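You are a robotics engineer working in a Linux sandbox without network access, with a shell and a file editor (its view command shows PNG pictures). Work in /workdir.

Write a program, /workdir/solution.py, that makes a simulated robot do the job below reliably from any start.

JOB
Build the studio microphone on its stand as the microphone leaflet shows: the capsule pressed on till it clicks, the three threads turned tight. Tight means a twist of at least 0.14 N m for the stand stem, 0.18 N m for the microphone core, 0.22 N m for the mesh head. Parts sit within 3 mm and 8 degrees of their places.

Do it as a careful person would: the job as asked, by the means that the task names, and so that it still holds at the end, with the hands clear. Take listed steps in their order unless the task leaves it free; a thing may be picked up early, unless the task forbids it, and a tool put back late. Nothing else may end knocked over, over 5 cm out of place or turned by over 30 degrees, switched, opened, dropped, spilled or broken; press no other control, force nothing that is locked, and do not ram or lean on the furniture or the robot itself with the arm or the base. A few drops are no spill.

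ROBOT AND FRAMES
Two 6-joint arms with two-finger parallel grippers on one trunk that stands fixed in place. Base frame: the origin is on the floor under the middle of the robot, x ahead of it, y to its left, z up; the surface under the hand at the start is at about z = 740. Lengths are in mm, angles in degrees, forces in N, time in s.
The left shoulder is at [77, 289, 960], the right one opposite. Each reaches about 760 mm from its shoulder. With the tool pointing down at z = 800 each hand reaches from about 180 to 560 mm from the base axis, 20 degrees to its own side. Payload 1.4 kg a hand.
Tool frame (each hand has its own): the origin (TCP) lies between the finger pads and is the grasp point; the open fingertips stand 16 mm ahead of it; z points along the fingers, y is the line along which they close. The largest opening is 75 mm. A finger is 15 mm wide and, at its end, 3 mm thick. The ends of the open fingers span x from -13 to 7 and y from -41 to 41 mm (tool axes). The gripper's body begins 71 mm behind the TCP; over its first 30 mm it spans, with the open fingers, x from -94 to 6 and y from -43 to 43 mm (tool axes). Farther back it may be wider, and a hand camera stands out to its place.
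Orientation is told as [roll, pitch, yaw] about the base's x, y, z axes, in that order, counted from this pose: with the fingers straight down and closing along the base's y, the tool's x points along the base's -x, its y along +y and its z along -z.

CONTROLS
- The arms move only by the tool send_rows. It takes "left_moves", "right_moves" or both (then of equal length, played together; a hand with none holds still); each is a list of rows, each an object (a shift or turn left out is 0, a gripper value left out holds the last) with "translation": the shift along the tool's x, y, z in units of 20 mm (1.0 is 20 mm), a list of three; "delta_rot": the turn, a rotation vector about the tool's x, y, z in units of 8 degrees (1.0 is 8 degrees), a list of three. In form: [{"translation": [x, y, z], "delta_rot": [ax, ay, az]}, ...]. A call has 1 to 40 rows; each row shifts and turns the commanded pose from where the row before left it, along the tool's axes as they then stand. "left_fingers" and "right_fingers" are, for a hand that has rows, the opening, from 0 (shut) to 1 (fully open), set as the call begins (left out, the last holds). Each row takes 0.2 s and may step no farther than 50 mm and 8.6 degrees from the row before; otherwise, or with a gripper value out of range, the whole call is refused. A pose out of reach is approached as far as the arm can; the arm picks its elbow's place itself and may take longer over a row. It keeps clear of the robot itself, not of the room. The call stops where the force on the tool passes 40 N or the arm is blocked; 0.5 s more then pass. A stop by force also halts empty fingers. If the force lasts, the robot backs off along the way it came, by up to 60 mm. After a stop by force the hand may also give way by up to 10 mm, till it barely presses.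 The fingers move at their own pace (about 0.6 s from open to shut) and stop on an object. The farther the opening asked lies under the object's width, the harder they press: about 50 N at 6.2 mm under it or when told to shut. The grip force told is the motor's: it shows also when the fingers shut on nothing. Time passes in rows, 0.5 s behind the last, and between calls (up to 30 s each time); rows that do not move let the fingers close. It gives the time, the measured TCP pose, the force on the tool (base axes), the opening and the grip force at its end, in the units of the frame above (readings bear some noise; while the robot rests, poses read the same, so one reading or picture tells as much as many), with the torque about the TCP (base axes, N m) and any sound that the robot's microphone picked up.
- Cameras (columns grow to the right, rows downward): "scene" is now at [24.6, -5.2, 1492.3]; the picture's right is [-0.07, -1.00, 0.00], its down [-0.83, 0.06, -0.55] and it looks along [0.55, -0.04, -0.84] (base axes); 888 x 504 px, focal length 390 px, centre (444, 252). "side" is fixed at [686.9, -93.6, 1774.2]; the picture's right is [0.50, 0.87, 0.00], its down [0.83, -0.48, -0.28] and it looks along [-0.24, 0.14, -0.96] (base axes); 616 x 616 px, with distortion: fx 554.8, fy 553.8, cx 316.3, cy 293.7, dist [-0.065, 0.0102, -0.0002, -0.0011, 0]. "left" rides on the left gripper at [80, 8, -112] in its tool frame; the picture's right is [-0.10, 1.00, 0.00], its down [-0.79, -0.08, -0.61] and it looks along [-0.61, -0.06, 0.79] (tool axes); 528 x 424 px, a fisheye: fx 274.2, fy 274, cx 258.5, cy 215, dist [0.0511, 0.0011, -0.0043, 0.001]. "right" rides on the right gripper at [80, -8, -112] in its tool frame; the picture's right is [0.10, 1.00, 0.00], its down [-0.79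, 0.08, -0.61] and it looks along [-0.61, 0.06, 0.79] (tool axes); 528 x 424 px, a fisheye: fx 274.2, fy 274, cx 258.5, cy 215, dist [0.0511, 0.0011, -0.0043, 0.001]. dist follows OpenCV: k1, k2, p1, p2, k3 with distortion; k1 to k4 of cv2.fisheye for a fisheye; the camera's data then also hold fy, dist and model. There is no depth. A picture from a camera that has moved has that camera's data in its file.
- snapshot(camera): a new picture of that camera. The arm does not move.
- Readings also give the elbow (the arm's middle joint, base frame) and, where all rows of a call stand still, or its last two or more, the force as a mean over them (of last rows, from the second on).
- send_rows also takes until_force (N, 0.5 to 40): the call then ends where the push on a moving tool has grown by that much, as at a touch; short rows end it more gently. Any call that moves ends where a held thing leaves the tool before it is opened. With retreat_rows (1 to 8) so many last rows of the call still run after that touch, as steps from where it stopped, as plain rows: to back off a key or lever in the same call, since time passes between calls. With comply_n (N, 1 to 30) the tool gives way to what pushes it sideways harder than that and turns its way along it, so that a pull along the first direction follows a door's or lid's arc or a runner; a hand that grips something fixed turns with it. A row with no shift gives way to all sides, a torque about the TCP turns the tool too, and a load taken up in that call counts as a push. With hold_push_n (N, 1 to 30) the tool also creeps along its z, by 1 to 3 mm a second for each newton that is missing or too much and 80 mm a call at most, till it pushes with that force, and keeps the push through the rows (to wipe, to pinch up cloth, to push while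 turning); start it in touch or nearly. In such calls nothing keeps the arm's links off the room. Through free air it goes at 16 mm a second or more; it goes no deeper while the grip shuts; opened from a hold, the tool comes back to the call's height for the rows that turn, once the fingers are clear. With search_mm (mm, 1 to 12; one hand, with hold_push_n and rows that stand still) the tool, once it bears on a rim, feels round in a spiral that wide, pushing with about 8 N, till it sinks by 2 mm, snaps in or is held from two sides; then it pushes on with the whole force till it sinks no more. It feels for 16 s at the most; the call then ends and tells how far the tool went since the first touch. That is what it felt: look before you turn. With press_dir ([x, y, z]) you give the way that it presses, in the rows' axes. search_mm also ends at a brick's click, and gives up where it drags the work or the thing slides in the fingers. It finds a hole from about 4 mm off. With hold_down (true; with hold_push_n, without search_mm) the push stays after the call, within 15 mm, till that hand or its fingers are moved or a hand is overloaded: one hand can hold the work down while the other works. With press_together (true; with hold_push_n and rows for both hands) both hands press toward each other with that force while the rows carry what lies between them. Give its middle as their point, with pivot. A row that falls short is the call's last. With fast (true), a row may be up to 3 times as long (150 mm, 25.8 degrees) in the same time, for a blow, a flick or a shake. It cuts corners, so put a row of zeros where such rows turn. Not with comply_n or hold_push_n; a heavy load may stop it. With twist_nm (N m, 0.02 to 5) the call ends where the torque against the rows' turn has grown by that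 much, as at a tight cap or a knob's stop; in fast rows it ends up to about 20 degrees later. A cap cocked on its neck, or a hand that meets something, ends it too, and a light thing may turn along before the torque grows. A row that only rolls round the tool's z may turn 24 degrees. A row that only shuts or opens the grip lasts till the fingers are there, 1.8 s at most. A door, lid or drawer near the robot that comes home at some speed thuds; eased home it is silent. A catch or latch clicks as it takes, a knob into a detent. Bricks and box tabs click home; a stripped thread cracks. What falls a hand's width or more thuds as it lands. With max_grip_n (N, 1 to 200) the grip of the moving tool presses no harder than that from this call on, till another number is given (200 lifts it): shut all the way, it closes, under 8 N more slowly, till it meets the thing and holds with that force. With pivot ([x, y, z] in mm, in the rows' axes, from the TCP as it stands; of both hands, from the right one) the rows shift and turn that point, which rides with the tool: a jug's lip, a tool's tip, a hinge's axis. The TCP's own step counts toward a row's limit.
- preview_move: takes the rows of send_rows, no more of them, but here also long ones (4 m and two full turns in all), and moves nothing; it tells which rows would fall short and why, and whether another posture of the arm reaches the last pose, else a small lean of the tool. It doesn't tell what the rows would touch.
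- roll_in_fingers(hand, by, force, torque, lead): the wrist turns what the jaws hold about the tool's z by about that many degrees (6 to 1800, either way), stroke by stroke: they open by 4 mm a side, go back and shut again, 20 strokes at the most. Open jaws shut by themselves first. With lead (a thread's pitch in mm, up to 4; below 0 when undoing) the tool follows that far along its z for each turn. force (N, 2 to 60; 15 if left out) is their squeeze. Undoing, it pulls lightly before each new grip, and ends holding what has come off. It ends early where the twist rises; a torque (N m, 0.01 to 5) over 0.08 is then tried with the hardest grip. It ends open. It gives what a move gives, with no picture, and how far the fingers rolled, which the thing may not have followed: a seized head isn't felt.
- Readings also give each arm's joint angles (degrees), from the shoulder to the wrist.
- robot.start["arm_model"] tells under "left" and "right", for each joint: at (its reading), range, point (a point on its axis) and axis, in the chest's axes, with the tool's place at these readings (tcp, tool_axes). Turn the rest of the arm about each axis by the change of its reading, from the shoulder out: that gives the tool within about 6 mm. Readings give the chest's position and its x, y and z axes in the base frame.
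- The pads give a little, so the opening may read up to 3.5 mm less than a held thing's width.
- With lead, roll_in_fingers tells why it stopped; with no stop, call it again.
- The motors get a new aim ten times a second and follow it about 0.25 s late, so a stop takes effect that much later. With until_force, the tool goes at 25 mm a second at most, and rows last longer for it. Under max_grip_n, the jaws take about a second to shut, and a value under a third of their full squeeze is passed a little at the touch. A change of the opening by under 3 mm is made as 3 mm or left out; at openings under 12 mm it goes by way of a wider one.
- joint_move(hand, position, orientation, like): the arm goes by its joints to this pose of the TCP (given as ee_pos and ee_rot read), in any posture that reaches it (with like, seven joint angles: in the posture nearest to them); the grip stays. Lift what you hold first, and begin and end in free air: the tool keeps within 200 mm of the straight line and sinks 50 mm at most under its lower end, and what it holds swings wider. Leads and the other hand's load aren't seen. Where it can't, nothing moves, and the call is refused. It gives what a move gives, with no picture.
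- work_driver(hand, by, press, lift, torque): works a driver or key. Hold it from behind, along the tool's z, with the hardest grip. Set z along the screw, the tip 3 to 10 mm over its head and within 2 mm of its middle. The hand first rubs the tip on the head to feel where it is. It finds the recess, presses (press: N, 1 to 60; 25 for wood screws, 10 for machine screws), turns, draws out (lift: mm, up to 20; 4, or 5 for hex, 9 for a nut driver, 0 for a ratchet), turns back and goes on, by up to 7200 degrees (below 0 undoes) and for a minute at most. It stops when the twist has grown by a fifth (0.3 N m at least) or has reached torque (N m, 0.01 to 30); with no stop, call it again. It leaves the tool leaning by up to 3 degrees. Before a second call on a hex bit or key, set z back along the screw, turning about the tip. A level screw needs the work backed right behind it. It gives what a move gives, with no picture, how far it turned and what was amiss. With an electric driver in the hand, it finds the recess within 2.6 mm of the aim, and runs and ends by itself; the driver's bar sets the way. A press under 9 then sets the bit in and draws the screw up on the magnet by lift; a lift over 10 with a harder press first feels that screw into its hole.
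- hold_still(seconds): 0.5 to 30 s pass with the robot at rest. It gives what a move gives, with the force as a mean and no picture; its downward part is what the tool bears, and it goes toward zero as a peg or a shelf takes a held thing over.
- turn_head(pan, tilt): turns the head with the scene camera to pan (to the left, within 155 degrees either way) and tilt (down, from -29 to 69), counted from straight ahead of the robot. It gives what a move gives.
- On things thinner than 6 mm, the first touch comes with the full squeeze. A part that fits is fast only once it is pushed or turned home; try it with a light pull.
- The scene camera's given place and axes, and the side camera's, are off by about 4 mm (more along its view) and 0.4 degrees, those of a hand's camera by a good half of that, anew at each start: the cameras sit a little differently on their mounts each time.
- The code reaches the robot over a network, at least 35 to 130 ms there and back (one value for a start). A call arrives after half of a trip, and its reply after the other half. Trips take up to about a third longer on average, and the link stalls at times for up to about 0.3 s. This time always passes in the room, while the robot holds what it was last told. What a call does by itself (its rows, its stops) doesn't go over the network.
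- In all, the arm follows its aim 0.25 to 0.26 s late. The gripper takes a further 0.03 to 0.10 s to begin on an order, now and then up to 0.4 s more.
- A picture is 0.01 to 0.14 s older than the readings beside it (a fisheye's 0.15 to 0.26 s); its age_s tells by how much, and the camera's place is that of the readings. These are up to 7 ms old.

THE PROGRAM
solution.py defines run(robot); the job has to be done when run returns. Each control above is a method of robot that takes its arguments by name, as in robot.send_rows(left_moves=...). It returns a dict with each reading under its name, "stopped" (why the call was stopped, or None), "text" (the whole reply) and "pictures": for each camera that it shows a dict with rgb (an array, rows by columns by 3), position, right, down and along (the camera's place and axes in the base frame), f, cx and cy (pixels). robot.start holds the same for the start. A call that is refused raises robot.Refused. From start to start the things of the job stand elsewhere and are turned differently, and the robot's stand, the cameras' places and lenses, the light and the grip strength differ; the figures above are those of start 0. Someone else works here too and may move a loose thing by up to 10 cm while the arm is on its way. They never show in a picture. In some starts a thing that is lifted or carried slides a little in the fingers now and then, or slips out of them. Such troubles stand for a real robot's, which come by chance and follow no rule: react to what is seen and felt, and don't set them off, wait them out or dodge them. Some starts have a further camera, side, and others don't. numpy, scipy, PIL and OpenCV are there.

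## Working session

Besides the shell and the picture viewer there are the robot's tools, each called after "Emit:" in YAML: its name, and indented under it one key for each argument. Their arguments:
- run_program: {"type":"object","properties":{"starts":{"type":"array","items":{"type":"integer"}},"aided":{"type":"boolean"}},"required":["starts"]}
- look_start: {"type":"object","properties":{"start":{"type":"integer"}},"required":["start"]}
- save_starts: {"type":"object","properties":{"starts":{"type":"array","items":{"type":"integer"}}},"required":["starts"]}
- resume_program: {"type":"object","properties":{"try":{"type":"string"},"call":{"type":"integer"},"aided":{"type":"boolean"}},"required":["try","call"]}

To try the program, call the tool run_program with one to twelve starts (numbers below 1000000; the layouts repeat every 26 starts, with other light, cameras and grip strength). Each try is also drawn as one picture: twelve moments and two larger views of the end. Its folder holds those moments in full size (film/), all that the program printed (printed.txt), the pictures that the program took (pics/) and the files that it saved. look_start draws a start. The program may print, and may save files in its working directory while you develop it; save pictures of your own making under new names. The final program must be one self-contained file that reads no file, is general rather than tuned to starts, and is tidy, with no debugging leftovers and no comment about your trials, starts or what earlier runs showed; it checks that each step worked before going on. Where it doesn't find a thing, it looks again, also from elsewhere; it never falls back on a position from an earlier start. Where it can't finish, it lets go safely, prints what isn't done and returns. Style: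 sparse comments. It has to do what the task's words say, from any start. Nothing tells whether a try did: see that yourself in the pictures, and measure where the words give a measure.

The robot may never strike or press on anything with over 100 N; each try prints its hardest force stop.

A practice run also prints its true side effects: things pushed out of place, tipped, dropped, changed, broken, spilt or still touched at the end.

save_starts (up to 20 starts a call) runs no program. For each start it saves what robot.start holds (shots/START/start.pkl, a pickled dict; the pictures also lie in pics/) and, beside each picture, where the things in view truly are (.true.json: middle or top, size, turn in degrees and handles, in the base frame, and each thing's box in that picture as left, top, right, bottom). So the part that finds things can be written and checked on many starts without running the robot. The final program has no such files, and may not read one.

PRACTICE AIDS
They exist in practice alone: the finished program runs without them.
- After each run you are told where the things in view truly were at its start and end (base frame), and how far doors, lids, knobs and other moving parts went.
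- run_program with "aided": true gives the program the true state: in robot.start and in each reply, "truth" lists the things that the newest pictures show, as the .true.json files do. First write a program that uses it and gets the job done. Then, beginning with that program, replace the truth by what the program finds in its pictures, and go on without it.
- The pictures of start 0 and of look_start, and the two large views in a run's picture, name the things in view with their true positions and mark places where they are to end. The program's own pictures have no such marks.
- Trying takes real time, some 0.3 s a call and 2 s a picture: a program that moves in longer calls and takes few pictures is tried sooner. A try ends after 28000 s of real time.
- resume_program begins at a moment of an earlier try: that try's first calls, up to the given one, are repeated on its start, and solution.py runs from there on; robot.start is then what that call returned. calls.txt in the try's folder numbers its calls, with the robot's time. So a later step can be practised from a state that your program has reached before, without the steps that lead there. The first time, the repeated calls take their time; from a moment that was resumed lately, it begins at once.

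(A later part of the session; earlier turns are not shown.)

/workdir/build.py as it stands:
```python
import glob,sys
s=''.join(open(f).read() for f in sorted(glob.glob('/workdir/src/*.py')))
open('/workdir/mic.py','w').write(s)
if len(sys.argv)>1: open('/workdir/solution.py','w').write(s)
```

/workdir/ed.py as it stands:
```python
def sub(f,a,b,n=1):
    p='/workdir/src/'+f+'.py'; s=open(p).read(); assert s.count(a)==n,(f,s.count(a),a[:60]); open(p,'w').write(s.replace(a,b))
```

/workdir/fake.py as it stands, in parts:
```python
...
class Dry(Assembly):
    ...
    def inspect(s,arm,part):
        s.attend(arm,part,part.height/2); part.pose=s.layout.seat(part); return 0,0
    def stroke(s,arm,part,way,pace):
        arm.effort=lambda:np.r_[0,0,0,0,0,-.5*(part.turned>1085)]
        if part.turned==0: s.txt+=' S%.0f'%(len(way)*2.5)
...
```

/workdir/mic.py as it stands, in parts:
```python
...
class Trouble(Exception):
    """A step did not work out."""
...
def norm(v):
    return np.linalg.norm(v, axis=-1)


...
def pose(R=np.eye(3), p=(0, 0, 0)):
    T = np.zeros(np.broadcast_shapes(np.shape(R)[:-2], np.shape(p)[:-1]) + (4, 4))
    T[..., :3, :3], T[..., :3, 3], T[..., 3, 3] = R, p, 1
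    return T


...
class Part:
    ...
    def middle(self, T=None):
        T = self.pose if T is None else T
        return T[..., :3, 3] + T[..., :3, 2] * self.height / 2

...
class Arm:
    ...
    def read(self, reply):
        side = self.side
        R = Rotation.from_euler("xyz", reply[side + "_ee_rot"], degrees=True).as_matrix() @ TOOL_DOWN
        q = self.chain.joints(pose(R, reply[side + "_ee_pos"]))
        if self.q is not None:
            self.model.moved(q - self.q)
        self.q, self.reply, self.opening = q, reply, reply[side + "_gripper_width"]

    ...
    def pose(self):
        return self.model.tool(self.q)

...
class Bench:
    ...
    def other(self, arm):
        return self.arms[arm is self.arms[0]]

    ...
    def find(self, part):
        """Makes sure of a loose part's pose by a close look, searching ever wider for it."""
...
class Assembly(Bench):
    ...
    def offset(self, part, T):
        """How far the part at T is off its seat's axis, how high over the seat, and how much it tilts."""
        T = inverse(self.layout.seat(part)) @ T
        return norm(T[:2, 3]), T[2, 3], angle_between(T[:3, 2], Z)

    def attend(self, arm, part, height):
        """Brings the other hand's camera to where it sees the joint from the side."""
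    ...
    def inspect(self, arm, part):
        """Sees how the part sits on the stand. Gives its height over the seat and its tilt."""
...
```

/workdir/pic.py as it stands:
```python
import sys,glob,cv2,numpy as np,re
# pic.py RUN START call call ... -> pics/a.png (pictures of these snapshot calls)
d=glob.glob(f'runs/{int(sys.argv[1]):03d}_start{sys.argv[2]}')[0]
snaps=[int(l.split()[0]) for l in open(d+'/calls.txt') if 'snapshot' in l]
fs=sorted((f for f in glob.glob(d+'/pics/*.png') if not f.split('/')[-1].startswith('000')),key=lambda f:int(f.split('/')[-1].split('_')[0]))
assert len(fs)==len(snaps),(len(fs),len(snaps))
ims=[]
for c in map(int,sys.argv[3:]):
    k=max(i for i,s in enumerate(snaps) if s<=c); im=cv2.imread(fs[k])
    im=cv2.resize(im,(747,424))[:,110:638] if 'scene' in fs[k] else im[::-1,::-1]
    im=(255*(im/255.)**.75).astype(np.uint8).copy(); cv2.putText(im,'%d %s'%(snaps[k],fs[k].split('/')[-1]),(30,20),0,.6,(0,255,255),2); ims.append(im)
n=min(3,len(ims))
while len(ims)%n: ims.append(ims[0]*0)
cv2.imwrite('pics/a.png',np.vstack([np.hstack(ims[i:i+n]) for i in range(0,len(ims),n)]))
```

```bash
cd /workdir; grep -B2 -E "TROUBLE the .* is not (on the stand|screwed)" runs/05[24]_*/log.txt runs/04[35]_*/log.txt | grep -E "fit |TROUBLE" | sed 's/runs\///; s/log.txt//; s/prior.*->//' | cut -c1-250
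```

```text
054_start36/- 446  980 1501   fit microphone core  [-0.1 -2.9 -0.2] tilt [-0.6 -5.9] e 0.62 c 0.60 anch [-0.6 -0.2  0.3] [ 0.6  0.1 -0.2] TRUE [0. 0. 0.] y-158 t0
054_start36/: 446  980 1501   TROUBLE the microphone core is not screwed down tight < screw fit build run
054_start36/- 485 1066 1591   fit microphone core  [4.2 0.4 1.9] tilt [1.6 5.7] e 0.55 c 0.00 anch [0.4 0.6 0. ] [ 0.2  0.6 -2.5] TRUE [4. 2. 2.] y-158 t3
054_start36/: 485 1066 1591   TROUBLE the microphone core is not screwed down tight < screw fit build run
043_start23/- 159  333  396   fit stand stem  [-0.2 -0.8  2.3] tilt [2.5 0.6] e 0.92 c -0.08 anch [0.4 0.8 0.3] [0.1 0.6 0.4] TRUE [0. 0. 0.] y86 t0
043_start23/: 159  333  396   TROUBLE the stand stem is not screwed down tight < screw fit build run
043_start3/- 522 1188 1384   fit capsule  [-0.   0.1  0.9] tilt [-0.1 -0.5] e 0.90 c -1.12 anch [-0.3 -0.8  0.2] [-0.4 -0.1 -0.4] TRUE [0.  0.  0.2] y-110 t0
043_start3/: 522 1188 1384   TROUBLE the capsule is not on the stand < inspect press fit build run
045_start3/-  43  105  156   fit stand stem  [0.4 0.3 4.3] tilt [-8.4  1. ] e 0.07 c -1.58 anch [-0.1  0.1 -0.2] [0.2 0.  0.2] TRUE [-36. 341. -53.] y109 t90
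045_start3/:  43  105  156   TROUBLE the stand stem is not on the stand < inspect recover fit build run
045_start3/- 300  678  940   fit microphone core  [ 1.5 -2.4  3.3] tilt [8.9 0.3] e 0.10 c -1.72 anch [-0.7 -0.5 -0.5] [0. 0. 0.] TRUE [-473.  234. -852.] y-89 t94
045_start3/: 300  678  940   TROUBLE the microphone core is not on the stand < inspect recover fit build run
045_start3/- 436 1055 1479   fit microphone core  [ 0.  -1.5  3.8] tilt [0.6 0.6] e 0.06 c -1.71 anch [-0.5 -0.4 -0.3] [ 0.2 -0.2 -0.2] TRUE [-473.  234. -852.] y-89 t94
045_start3/: 436 1055 1479   TROUBLE the microphone core is not on the stand < inspect recover fit build run
045_start3/- 572 1431 1985   fit microphone core  [-0.3 -4.3  3.7] tilt [-0.5 -9.6] e 0.09 c -1.71 anch [-0.6 -0.6 -0.3] [0. 0. 0.] TRUE [-473.  234. -852.] y-89 t94
045_start3/: 572 1431 1985   TROUBLE the microphone core is not on the stand < inspect recover fit build run
045_start3/- 708 1799 2422   fit microphone core  [ 0.3 -0.3  3.6] tilt [-0.7 -0.1] e 0.07 c -1.74 anch [-0.5 -0.4 -0.3] [ 0.2 -0.1  0. ] TRUE [-473.  234. -852.] y-89 t94
045_start3/: 708 1799 2422   TROUBLE the microphone core is not on the stand < inspect recover fit build run
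045_start3/- 844 2173 2851   fit microphone core  [ 2.1 -0.5  2.7] tilt [-1.2 -1. ] e 0.07 c -1.72 anch [-0.6 -0.6 -0.3] [ 0.2 -0.2 -0.2] TRUE [-473.  234. -852.] y-89 t94
045_start3/: 844 2173 2851   TROUBLE the microphone core is not on the stand < inspect recover fit build run
```

```bash
cd /workdir; ps aux --sort=-%cpu | head -4 | cut -c1-150; tail -n1 fake_all.txt | cut -c1-300; cat > e72.py <<'EOF'
from ed import sub
sub('70_steps','''    def inspect(self, arm, part):
        """Sees how the part sits on the stand. Gives its height over the seat and its tilt."""
        if norm(arm.pose[:3, 3] - part.middle()) > 200:
            self.attend(self.other(arm), part, part.height / 2)
''','''    def inspect(self, arm, part, afresh=False):
        """Sees how the part sits on the stand. Gives its height over the seat and its tilt.

        Where the look from the hovering hand leaves any doubt, both hands look again from the side.
        """
        hovers = not afresh and norm(arm.pose[:3, 3] - part.middle()) < 200
        if not hovers:
            self.attend(self.other(arm), part, part.height / 2)
''')
sub('70_steps','''        if find.edges + 0.4 * find.colour < 0.4:
            part.pose, part.fitted = None, False
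            raise Trouble("the %s is not on the stand" % part.name)
        part.pose = find.pose
        return self.offset(part, find.pose)[1:]
''','''        likeness, (_, height, tilt) = find.edges + 0.4 * find.colour, self.offset(part, find.pose)
        if hovers and (likeness < 0.55 or height > 1.9 or tilt > 4):
            return self.inspect(arm, part, True)
        if likeness < 0.25:
            part.pose, part.fitted = None, False
            raise Trouble("the %s is not on the stand" % part.name)
        part.pose = find.pose
        return height, tilt
''')
EOF
python3 e72.py; python3 build.py; python3 pic.py 58 127 52 53 58 59 66 67
```

```text
USER       PID %CPU %MEM    VSZ   RSS TTY      STAT START   TIME COMMAND
root         1  0.3  0.3  67416 15176 ?        S<Ll Dec26   3:13 /process_api --firecracker-init --addr 0.0.0.0:2024 --max-ws-buffer-size 32768 --bloc
root      7365  0.2  0.0      0     0 ?        I    Dec26   1:47 [kdamond.0]
== 25 base [430.  30.] t1009 | stem: l60/24 S222 (6s) | damper: l5/34 (5s) | core: l55/35 S222 (7s) | sleeve: l-40/44>U r25/44 (18s) | ring: l40/46 (5s) | capsule: r35/25 (8s) | head: r45/45 S172 (7s) | shield: r70/14 (7s)
```

View /workdir/pics/a.png

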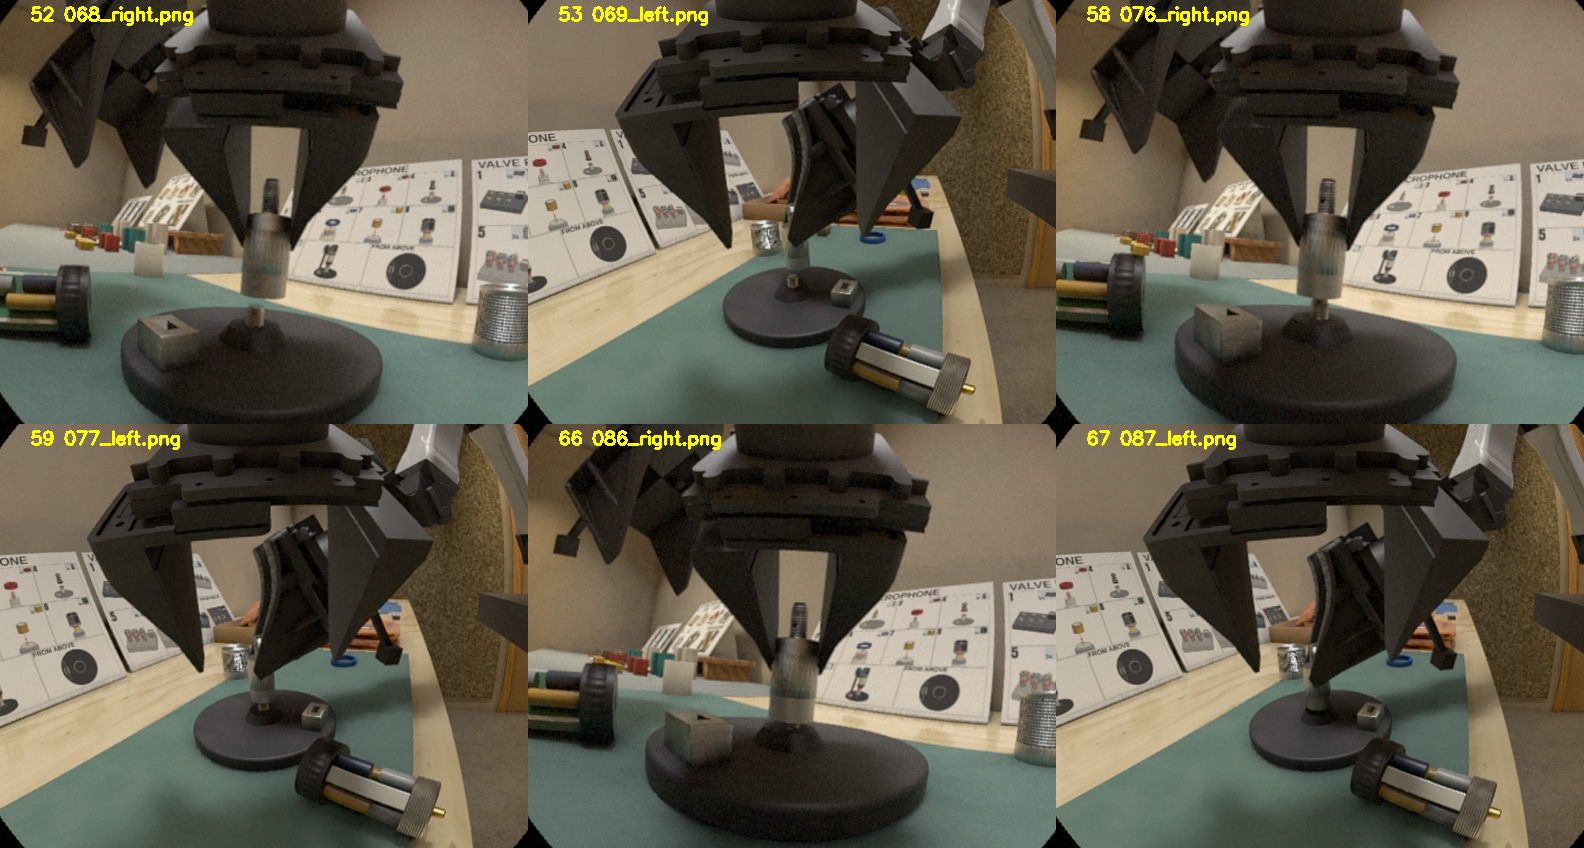

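```bash
cd /workdir; python3 - <<'EOF'
s=open('fake.py').read()
s=s.replace("s.attend(arm,part,part.height/2); part.pose","s.attend(arm,part,part.height/2)\n        if os.environ.get('AFRESH'): s.attend(s.other(arm),part,part.height/2); s.attend(arm,part,part.height/2)\n        part.pose")
open('fake.py','w').write(s)
EOF
export OMP_NUM_THREADS=1 OPENBLAS_NUM_THREADS=1; AFRESH=1 timeout 560 python3 fake.py '(23,19,13,9,6,20)' | cut -c1-420
```

```text
== 23 base [480.  30.] t1103 | stem: l75/24>L l60/24 S222 (16s) | damper: l15/34 (7s) | core: l60/44 S148 (10s) | sleeve: l25/44 (6s) | ring: r50/46 (5s) | capsule: r30/25a7W10 (25s) | head: r45/45 S128 (8s) | shield: r70/14 (9s)
== 19 base [580. -70.] t1209 | stem: l-45/24>U r60/24 S118 (10s) | damper: l50/34 (4s) | core: l-40/35>U l60/35 S118 (13s) | sleeve: l55/44 (5s) | ring: r50/46 (4s) | capsule: r50/25 (7s) | head: r60/45 S108 (7s) | shield: r70/14 (9s)
== 13 base [ 430. -120.] t1086 | stem: l-75/24>L r60/24 S222 (15s) | damper: r60/34 (6s) | core: r-45/35>U r25/35 S222 (21s) | sleeve: r55/44 (8s) | ring: r25/46 (7s) | capsule: r25/25 (11s) | head: r-65/45>L r55/45 S222 (21s) | shield: r70/14 (13s)
== 9 base [530.  80.] t1074 | stem: l60/24 S222 (7s) | damper: l25/34 (5s) | core: l60/35 S142 (7s) | sleeve: l55/44 (8s) | ring: l25/46 (6s) | capsule: l25/25 (9s) | head: l55/45 S122 (7s) | shield: r70/14 (8s)
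== 6 base [430.  30.] t1112 | stem: l-75/24>L r60/24W11 S222 (17s) | damper: l20/34 (6s) | core: l-65/35>L r60/35 S222 (19s) | sleeve: l25/44 (7s) | ring: r50/46 (6s) | capsule: l45/25 (10s) | head: l40/45 S158 (9s) | shield: r70/14 (12s)
== 20 base [ 530. -120.] t1088 | stem: r60/24 S222 (6s) | damper: r25/34 (5s) | core: r55/35 S122 (7s) | sleeve: r55/44 (7s) | ring: r25/46 (4s) | capsule: r25/25 (8s) | head: r60/45 S112 (7s) | shield: r70/14 (8s)
```

```bash
cd /workdir; python3 build.py x; cp solution.py old/solution_059.py
```

```text
(no output)
```

Emit:
run_program:
  starts: [127,110,123,125]
  aided: false

```text
start 127: the program ran to its end; ended at 2178 s after 976 calls; force stops 0; side effects: none; picture: runs/059_start127/film.png
truly, at the start (base frame, mm): rubber damper middle [324.0, 252.0, 752.0], turned 159.0 degrees; microphone sleeve middle [534.0, 315.0, 776.0], turned 167.0 degrees; trim ring middle [446.0, -198.0, 756.0], turned -94.0 degrees; pop shield middle [542.0, -210.0, 852.0], turned -90.0 degrees; stand stem middle [407.0, 374.0, 752.0], turned 109.0 degrees; microphone core middle [362.0, 110.0, 772.0], turned 80.0 degrees; microphone capsule middle [592.0, -167.0, 762.0], turned -27.0 degrees; mesh head middle [596.0, -101.0, 775.0], turned -120.0 degrees; folded orange t-shirt middle [463.0, -410.0, 771.0], turned -89.0 degrees; folded orange t-shirt middle [473.0, -406.0, 750.0], turned -91.0 degrees; microphone stand base middle [480.0, 30.0, 768.0], turned -90.0 degrees; microphone work board middle [470.0, 30.0, 754.0], turned -90.0 degrees; earplug case middle [480.0, -695.0, 749.0], turned -2.0 degrees
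truly, at the end (base frame, mm): rubber damper middle [481.0, 29.0, 821.0], turned 178.0 degrees; microphone sleeve middle [480.0, 30.0, 868.0], turned 132.0 degrees; trim ring middle [481.0, 30.0, 897.0], turned -69.0 degrees; pop shield middle [426.0, 30.0, 866.0], turned -91.0 degrees; stand stem middle [481.0, 30.0, 805.0], turned 85.0 degrees; microphone core middle [481.0, 30.0, 872.0], turned -108.0 degrees; microphone capsule middle [481.0, 30.0, 919.0], turned -1.0 degrees; mesh head middle [481.0, 30.0, 924.0], turned -96.0 degrees; folded orange t-shirt middle [463.0, -410.0, 771.0], turned -89.0 degrees; folded orange t-shirt middle [473.0, -406.0, 750.0], turned -91.0 degrees; earplug case middle [480.0, -695.0, 749.0], turned -2.0 degrees
Trouble with the stand stem: a move of the left hand fell short (stopped in row 1 (left hand): the held thing left the tool; the commanded pose is now the measured one).
Trouble with the sleeve: a grip on 44 mm closed to 5 mm.
Trouble with the sleeve: the sleeve is not to be found.
The microphone is built.

start 110: the program ran to its end; ended at 1571 s after 696 calls; force stops 0; side effects: none; picture: runs/059_start110/film.png
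truly, at the start (base frame, mm): rubber damper middle [497.0, 349.0, 753.0], turned -62.0 degrees; microphone sleeve middle [363.0, 290.0, 776.0], turned 0.0 degrees; trim ring middle [444.0, -242.0, 756.0], turned 157.0 degrees; pop shield middle [492.0, -210.0, 852.0], turned -90.0 degrees; stand stem middle [434.0, 253.0, 764.0], turned -90.0 degrees; microphone core middle [541.0, 205.0, 771.0], turned 80.0 degrees; microphone capsule middle [515.0, -136.0, 762.0], turned -27.0 degrees; mesh head middle [549.0, 7.0, 775.0], turned -93.0 degrees; microphone stand base middle [430.0, 30.0, 768.0], turned -90.0 degrees; microphone work board middle [420.0, 30.0, 754.0], turned -90.0 degrees; folded orange t-shirt middle [413.0, -410.0, 771.0], turned -89.0 degrees; folded orange t-shirt middle [423.0, -406.0, 750.0], turned -91.0 degrees
truly, at the end (base frame, mm): rubber damper middle [430.0, 30.0, 821.0], turned 168.0 degrees; microphone sleeve middle [431.0, 30.0, 868.0], turned -45.0 degrees; trim ring middle [430.0, 30.0, 897.0], turned 69.0 degrees; pop shield middle [376.0, 31.0, 866.0], turned -90.0 degrees; stand stem middle [430.0, 30.0, 805.0], turned 154.0 degrees; microphone core middle [430.0, 30.0, 872.0], turned 111.0 degrees; microphone capsule middle [430.0, 30.0, 919.0], turned 12.0 degrees; mesh head middle [430.0, 30.0, 924.0], turned -93.0 degrees; folded orange t-shirt middle [413.0, -410.0, 771.0], turned -89.0 degrees; folded orange t-shirt middle [423.0, -406.0, 750.0], turned -91.0 degrees; earplug case middle [430.0, -695.0, 749.0], turned -2.0 degrees; yellow block middle [465.0, 758.0, 752.0], turned -86.0 degrees; orange t-shirt middle [665.0, -456.0, 778.0], its own corners (two of the hem, then the upper outer ends) [[653.0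, -475.0, 745.0], [662.0, -423.0, 746.0], [636.0, -367.0, 745.0], [726.0, -505.0, 745.0]], the middle of its top edge [658.0, -430.0, 813.0], 18% lying open
The microphone is built.

start 123: the program ran to its end; ended at 1702 s after 785 calls; force stops 0; side effects: none; picture: runs/059_start123/film.png
truly, at the start (base frame, mm): rubber damper middle [478.0, 218.0, 757.0], turned -146.0 degrees; microphone sleeve middle [677.0, 163.0, 776.0], turned -26.0 degrees; trim ring middle [440.0, -260.0, 756.0], turned 136.0 degrees; pop shield middle [642.0, -310.0, 852.0], turned -90.0 degrees; stand stem middle [450.0, 142.0, 764.0], turned 90.0 degrees; microphone core middle [533.0, 122.0, 772.0], turned -60.0 degrees; microphone capsule middle [562.0, -237.0, 762.0], turned 15.0 degrees; mesh head middle [693.0, -56.0, 775.0], turned 80.0 degrees; microphone stand base middle [580.0, -70.0, 768.0], turned -90.0 degrees; microphone work board middle [570.0, -70.0, 754.0], turned -90.0 degrees; folded orange t-shirt middle [563.0, -510.0, 771.0], turned -89.0 degrees; folded orange t-shirt middle [573.0, -506.0, 750.0], turned -91.0 degrees
truly, at the end (base frame, mm): rubber damper middle [581.0, -70.0, 821.0], turned -172.0 degrees; microphone sleeve middle [580.0, -70.0, 868.0], turned -51.0 degrees; trim ring middle [580.0, -69.0, 897.0], turned 146.0 degrees; pop shield middle [526.0, -69.0, 866.0], turned -90.0 degrees; stand stem middle [580.0, -70.0, 805.0], turned -140.0 degrees; microphone core middle [580.0, -70.0, 872.0], turned 107.0 degrees; microphone capsule middle [580.0, -70.0, 919.0], turned 37.0 degrees; mesh head middle [580.0, -70.0, 924.0], turned 46.0 degrees; folded orange t-shirt middle [563.0, -510.0, 771.0],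 turned -89.0 degrees; folded orange t-shirt middle [573.0, -506.0, 750.0], turned -91.0 degrees
The microphone is built.

start 125: the program ran to its end; ended at 2145 s after 866 calls; force stops 0; side effects: mic core on the floor; picture: runs/059_start125/film.png
truly, at the start (base frame, mm): rubber damper middle [401.0, -98.0, 757.0], turned -85.0 degrees; microphone sleeve middle [529.0, 215.0, 776.0], turned -176.0 degrees; trim ring middle [415.0, -270.0, 756.0], turned 116.0 degrees; pop shield middle [592.0, -310.0, 852.0], turned -90.0 degrees; stand stem middle [447.0, 232.0, 764.0], turned -97.0 degrees; microphone core middle [409.0, 16.0, 772.0], turned -22.0 degrees; microphone capsule middle [679.0, -259.0, 752.0], turned 93.0 degrees; mesh head middle [477.0, -189.0, 775.0], turned 114.0 degrees; microphone stand base middle [530.0, -70.0, 768.0], turned -90.0 degrees; microphone work board middle [520.0, -70.0, 754.0], turned -90.0 degrees; folded orange t-shirt middle [513.0, -510.0, 771.0], turned -89.0 degrees; folded orange t-shirt middle [523.0, -506.0, 750.0], turned -91.0 degrees; yellow block middle [565.0, 658.0, 752.0], turned -86.0 degrees
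truly, at the end (base frame, mm): rubber damper middle [549.0, -59.0, 821.0], turned -123.0 degrees; microphone sleeve middle [529.0, 215.0, 776.0], turned -176.0 degrees; trim ring middle [415.0, -270.0, 756.0], turned 116.0 degrees; pop shield middle [593.0, -310.0, 852.0], turned -90.0 degrees; stand stem middle [549.0, -60.0, 805.0], turned 26.0 degrees; microphone core middle [389.0, -238.0, 20.0], turned -41.0 degrees; microphone capsule middle [679.0, -259.0, 752.0], turned 93.0 degrees; mesh head middle [472.0, -206.0, 775.0], turned 109.0 degrees; folded orange t-shirt middle [513.0, -510.0, 771.0], turned -89.0 degrees; folded orange t-shirt middle [523.0, -506.0, 750.0], turned -91.0 degrees; yellow block middle [565.0, 658.0, 752.0], turned -86.0 degrees
Trouble with the microphone core: the microphone core doesn't enter.
Trouble with the microphone core: a move of the right hand fell short (stopped in row 6 (right hand): the arm was blocked; the commanded pose is now the measured one).
Trouble with the microphone core: a move of the right hand fell short (stopped in row 13 (right hand): the held thing left the tool; the commanded pose is now the measured one).
Trouble with the microphone core: a grip on 35 mm closed to 0 mm.
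Trouble with the microphone core: a grip on 35 mm closed to 0 mm.
Trouble with the microphone core: the microphone core is not to be found.
Not done: the microphone core could not be fitted. Still to fit: microphone core, sleeve, trim ring, capsule, mesh head, pop shield.
```

```bash
cd /workdir; awk '/snapshot/{printf "%s(%ss) ", $1,$2}' runs/059_start125/calls.txt; ls runs/059_start125/pics/*.png | sed 's/.*\///; s/.png//' | tr '\n' ' '
```

```text
4(3.2s) 5(3.4s) 7(14.7s) 9(17.7s) 13(25.9s) 15(29.0s) 19(65.4s) 22(76.0s) 29(95.7s) 37(110.8s) 39(118.5s) 48(140.7s) 49(140.8s) 53(149.8s) 54(149.8s) 58(162.6s) 59(162.7s) 67(180.9s) 174(379.8s) 175(379.9s) 180(392.0s) 182(402.8s) 185(408.5s) 192(426.3s) 193(426.4s) 198(438.8s) 199(438.9s) 210(468.2s) 211(468.3s) 216(477.5s) 217(477.6s) 222(489.5s) 224(502.1s) 229(515.3s) 237(540.7s) 238(540.8s) 243(553.2s) 244(553.3s) 248(564.1s) 249(564.2s) 252(572.0s) 253(572.1s) 267(616.1s) 268(616.2s) 270(620.7s) 271(620.8s) 275(630.1s) 276(630.2s) 288(673.1s) 289(673.2s) 291(677.4s) 292(677.5s) 297(689.2s) 298(689.3s) 308(726.1s) 309(726.2s) 311(730.3s) 312(730.4s) 323(770.1s) 324(770.2s) 331(791.5s) 343(811.6s) 345(821.1s) 347(829.2s) 356(861.2s) 357(861.2s) 362(873.6s) 363(873.7s) 368(886.0s) 369(886.0s) 374(898.3s) 375(898.4s) 381(916.4s) 382(916.5s) 384(920.1s) 385(920.1s) 390(932.5s) 391(932.5s) 407(967.7s) 408(967.8s) 413(979.3s) 414(986.8s) 416(996.1s) 418(999.4s) 420(1003.2s) 422(1006.0s) 424(1008.8s) 426(1012.2s) 430(1019.1s) 432(1022.2s) 434(1025.3s) 436(1028.2s) 440(1058.7s) 443(1072.5s) 459(1110.9s) 460(1118.6s) 462(1127.9s) 464(1131.2s) 466(1135.0s) 468(1137.8s) 470(1140.7s) 472(1144.0s) 476(1151.1s) 478(1154.1s) 480(1157.6s) 482(1160.6s) 486(1189.3s) 488(1201.8s) 496(1227.3s) 505(1246.5s) 507(1258.1s) 515(1283.7s) 524(1301.7s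) 526(1313.8s) 534(1337.9s) 542(1354.0s) 544(1360.7s) 552(1381.9s) 553(1382.0s) 558(1394.1s) 559(1394.2s) 564(1406.4s) 565(1406.5s) 570(1418.7s) 571(1418.8s) 579(1440.7s) 580(1440.8s) 587(1456.5s) 604(1495.4s) 605(1495.5s) 610(1506.9s) 612(1516.8s) 615(1528.4s) 622(1549.9s) 631(1567.5s) 634(1581.5s) 643(1608.1s) 652(1627.5s) 654(1632.4s) 662(1655.0s) 663(1655.1s) 668(1667.4s) 669(1667.5s) 672(1674.6s) 673(1674.7s) 676(1681.5s) 677(1681.6s) 680(1690.5s) 681(1690.5s) 683(1694.1s) 684(1694.2s) 689(1706.1s) 690(1706.2s) 693(1716.3s) 694(1716.4s) 696(1720.0s) 697(1720.1s) 702(1732.3s) 703(1732.4s) 708(1748.4s) 709(1748.5s) 716(1762.0s) 733(1800.3s) 734(1800.4s) 739(1812.3s) 740(1819.8s) 742(1829.2s) 744(1832.4s) 746(1836.2s) 748(1839.1s) 750(1841.9s) 752(1845.1s) 756(1852.1s) 758(1855.1s) 760(1858.4s) 762(1861.3s) 765(1883.7s) 767(1892.7s) 769(1895.7s) 771(1899.4s) 773(1902.2s) 775(1905.0s) 777(1908.2s) 781(1915.4s) 783(1918.4s) 785(1921.5s) 787(1924.3s) 790(1948.4s) 792(1957.8s) 794(1961.1s) 796(1965.1s) 798(1968.1s) 800(1971.1s) 802(1974.5s) 806(1982.3s) 808(1985.5s) 810(1989.5s) 812(1993.0s) 815(2016.5s) 817(2025.6s) 819(2028.8s) 821(2032.6s) 823(2035.5s) 825(2038.5s) 827(2041.7s) 831(2048.7s) 833(2051.7s) 835(2054.9s) 837(2057.8s) 840(2080.8s) 842(2090.1s) 844(2093.1s) 846(2096.7s) 848(2099.5s) 850(2102.3s) 852(2105.6s) 856(2112.8s) 858(2115.8s) 860(2118.8s) 862(2121.7s) 000_left 000_right 000_scene 000_side 004_scene 005_scene 008_left 010_left 015_right 018_right 024_left 028_left 038_left 048_left 051_left 062_left 063_right 068_left 069_right 075_left 076_right 085_right 205_right 206_left 212_scene 214_right 217_right 225_right 226_left 232_right 233_left 245_right 246_left 251_right 252_left 258_scene 260_left 266_right 274_right 275_left 281_right 282_left 286_right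 287_left 290_right 291_left 307_right 308_left 310_right 311_left 315_right 316_left 329_right 330_left 333_right 334_left 339_right 340_left 351_right 352_left 354_right 355_left 367_right 368_left 375_right 388_scene 390_right 392_right 402_right 403_left 408_right 409_left 414_right 415_left 420_right 421_left 428_right 429_left 431_right 432_left 437_right 438_left 455_left 456_right 461_scene 462_scene 464_left 466_left 468_left 470_left 472_left 474_left 478_right 480_right 482_right 484_right 489_right 492_right 508_scene 509_scene 511_left 513_left 515_left 517_left 519_left 521_left 525_right 527_right 529_right 531_right 536_right 538_right 546_right 555_right 558_right 566_right 575_right 577_right 586_right 594_right 596_right 604_right 605_left 610_right 611_left 617_right 618_left 623_right 624_left 632_right 633_left 640_right 658_left 659_right 664_scene 666_right 669_right 676_right 685_right 688_right 698_right 707_right 709_right 717_right 718_left 723_right 724_left 728_right 729_left 732_right 733_left 736_right 737_left 739_right 740_left 745_right 746_left 749_right 750_left 752_right 753_left 758_right 759_left 764_right 765_left 773_right 790_left 791_right 796_scene 797_scene 799_left 801_left 803_left 805_left 807_left 809_left 813_right 815_right 817_right 819_right 822_scene 824_left 826_left 828_left 830_left 832_left 834_left 838_right 840_right 842_right 844_right 847_scene 849_left 851_left 853_left 855_left 857_left 859_left 863_right 865_right 867_right 869_right 872_scene 874_left 876_left 878_left 880_left 882_left 884_left 888_right 890_right 892_right 894_right 897_scene 899_left 901_left 903_left 905_left 907_left 909_left 913_right 915_right 917_right 919_right 
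```

View /workdir/runs/059_start125/film.png

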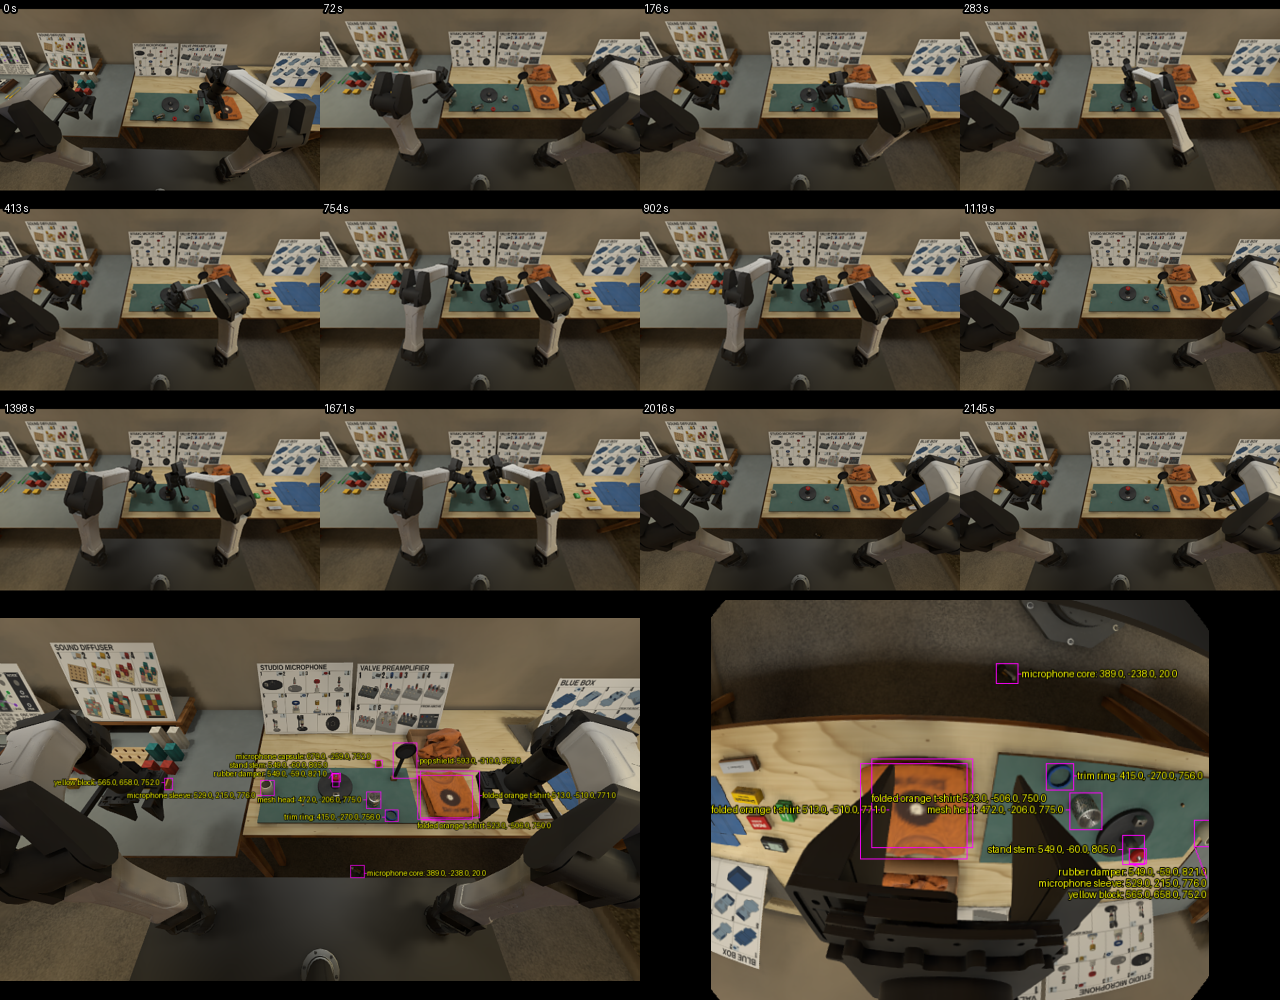

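```bash
cd /workdir; python3 pic.py 59 125 229 237 238 243 244 248 249 252 253
```

```text
(no output)
```

View /workdir/pics/a.png

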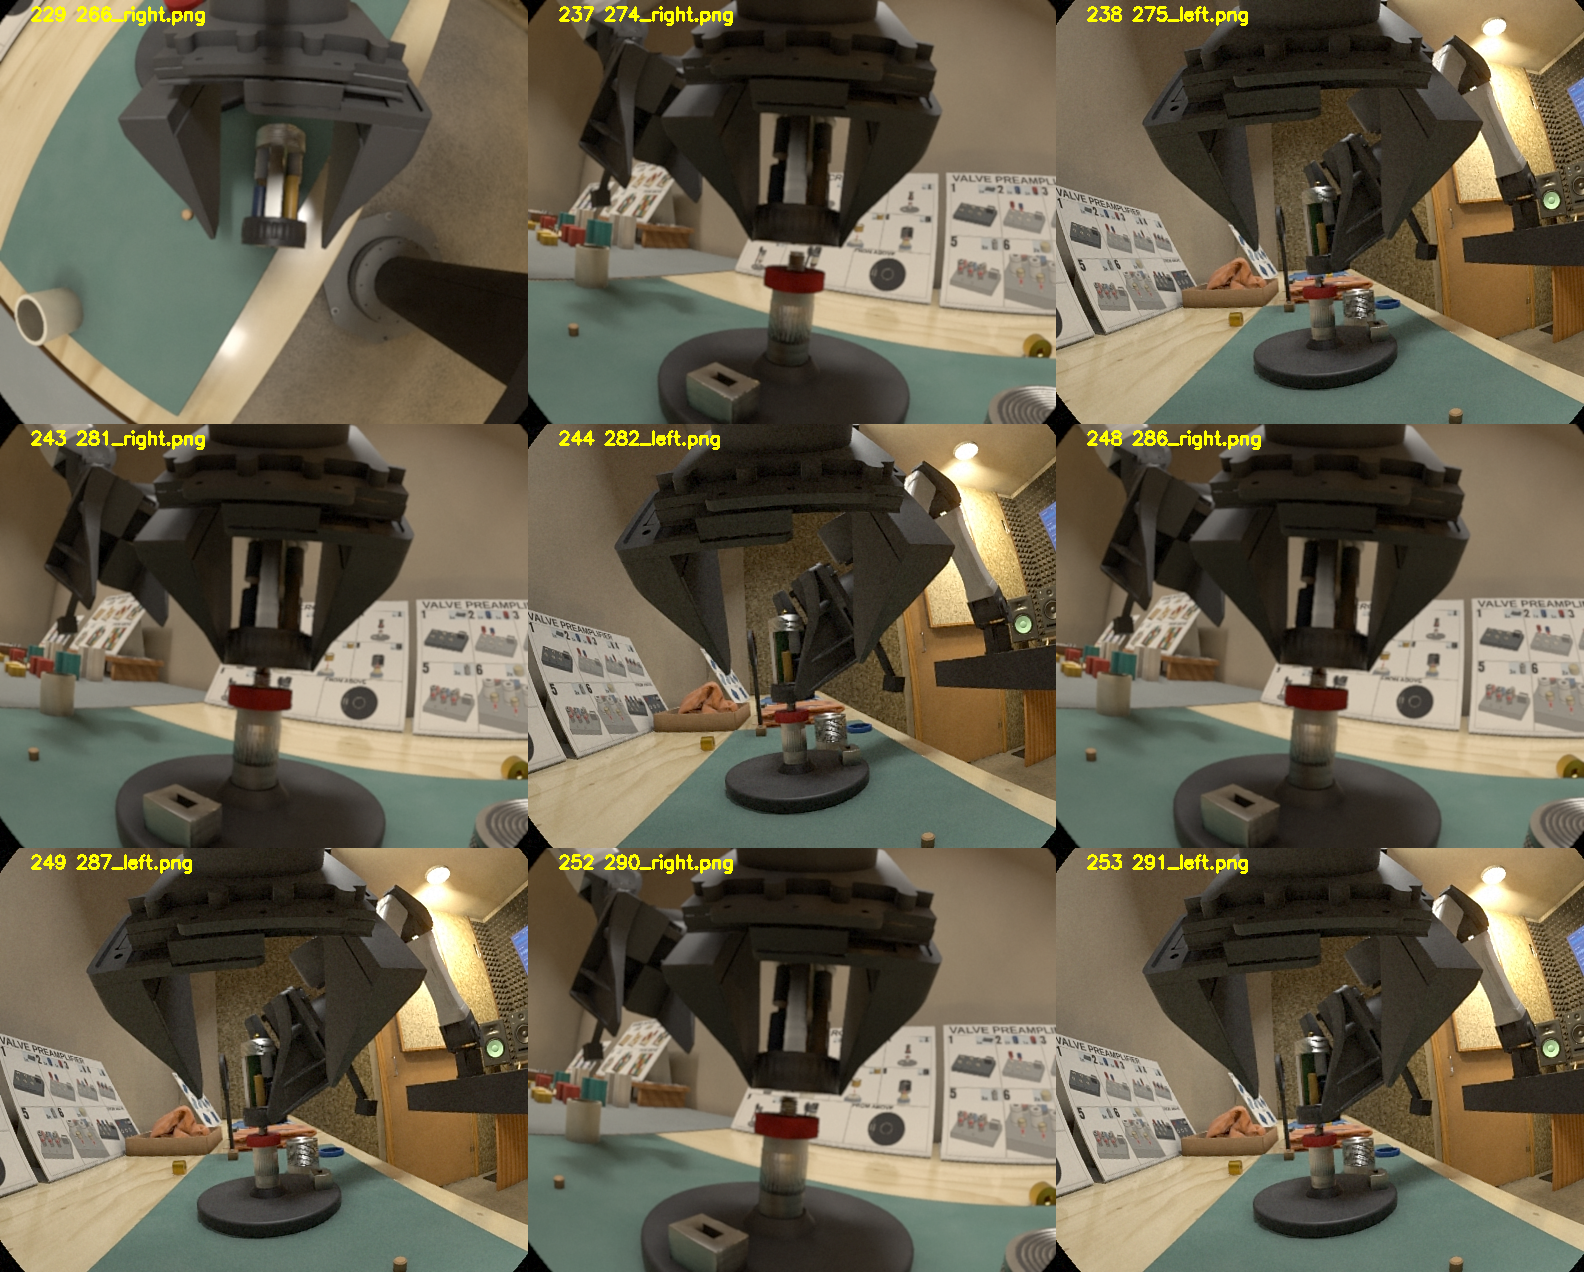

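```bash
cd /workdir; cat > zo.py <<'EOF'
import sys,glob,cv2,numpy as np
# zo.py RUN START x0 y0 w h scale file...   (crop of the rotated picture)
d=glob.glob(f'runs/{int(sys.argv[1]):03d}_start{sys.argv[2]}')[0]
x,y,w,h,k=map(int,sys.argv[3:8]); ims=[]
for f in sys.argv[8:]:
    im=cv2.imread(f'{d}/pics/{f}.png'); im=im if 'scene' in f else im[::-1,::-1]
    im=cv2.resize((255*(im[y:y+h,x:x+w]/255.)**.6).astype(np.uint8),None,fx=k,fy=k,interpolation=cv2.INTER_CUBIC); cv2.putText(im,f,(5,15),0,.5,(0,255,255),1); ims.append(im)
n=min(max(1,1600//ims[0].shape[1]),len(ims))
while len(ims)%n: ims.append(ims[0]*0)
cv2.imwrite('pics/a.png',np.vstack([np.hstack(ims[i:i+n]) for i in range(0,len(ims),n)]))
EOF
python3 zo.py 59 125 222 170 90 170 3 275_left 282_left 287_left 291_left 308_left 311_left 316_left 330_left 340_left 368_left; cp pics/a.png pics/b.png;  python3 zo.py 59 125 212 190 105 150 3 274_right 281_right 286_right 290_right 307_right 310_right 315_right 329_right 339_right 367_right
```

```text
(no output)
```

View /workdir/pics/b.png

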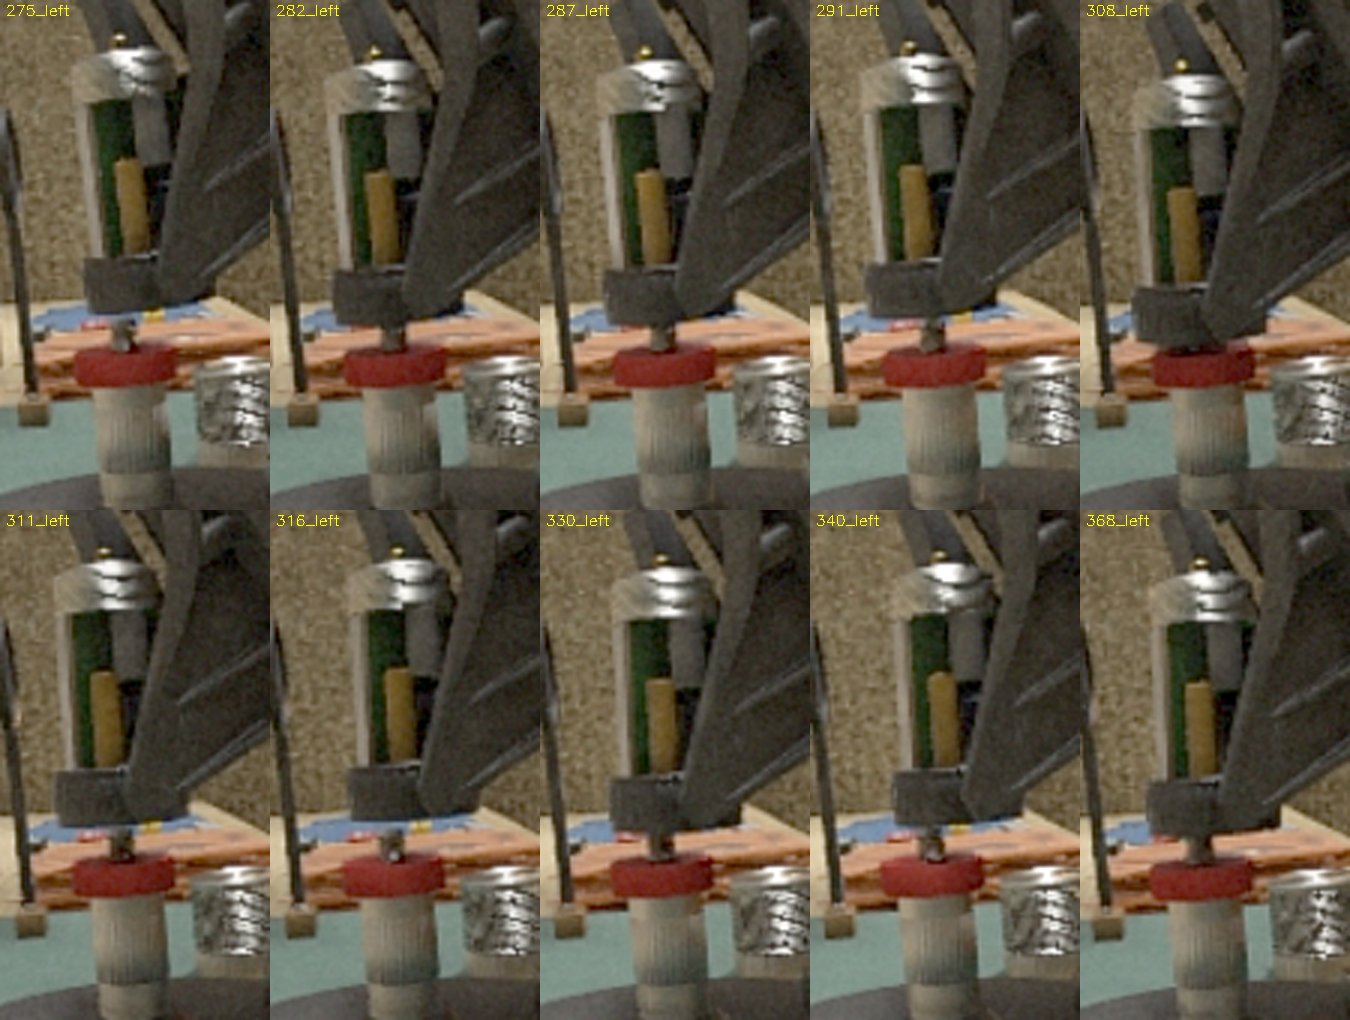

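View /workdir/pics/a.png

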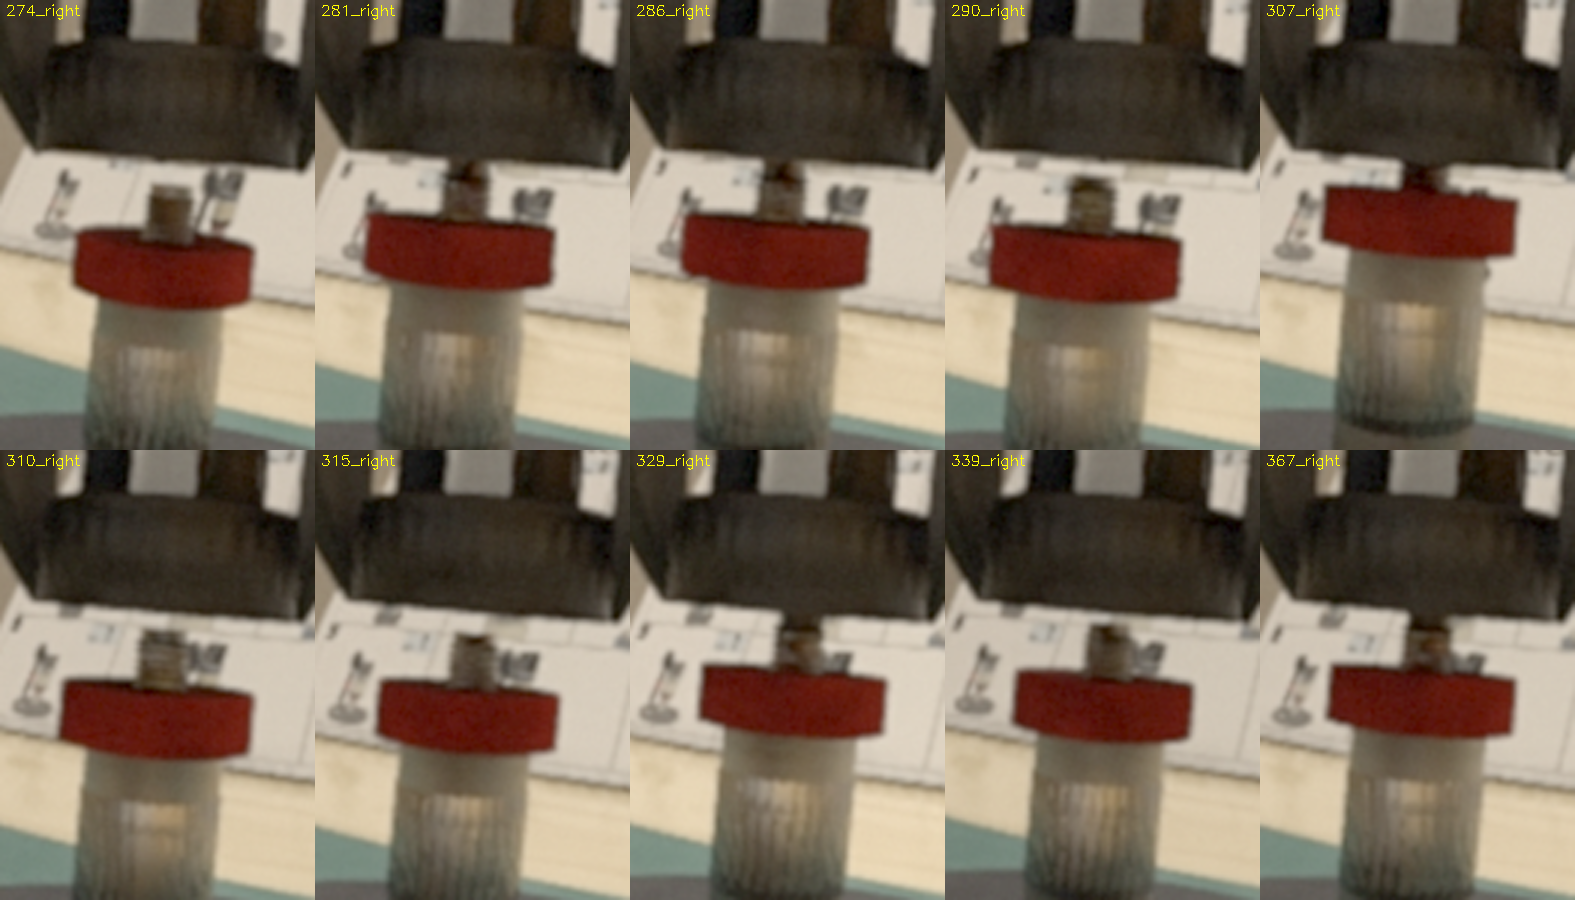

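```bash
cd /workdir; python3 pic.py 59 125 331 343 345 347 356 357 374 375 381 382 390 391
```

```text
(no output)
```

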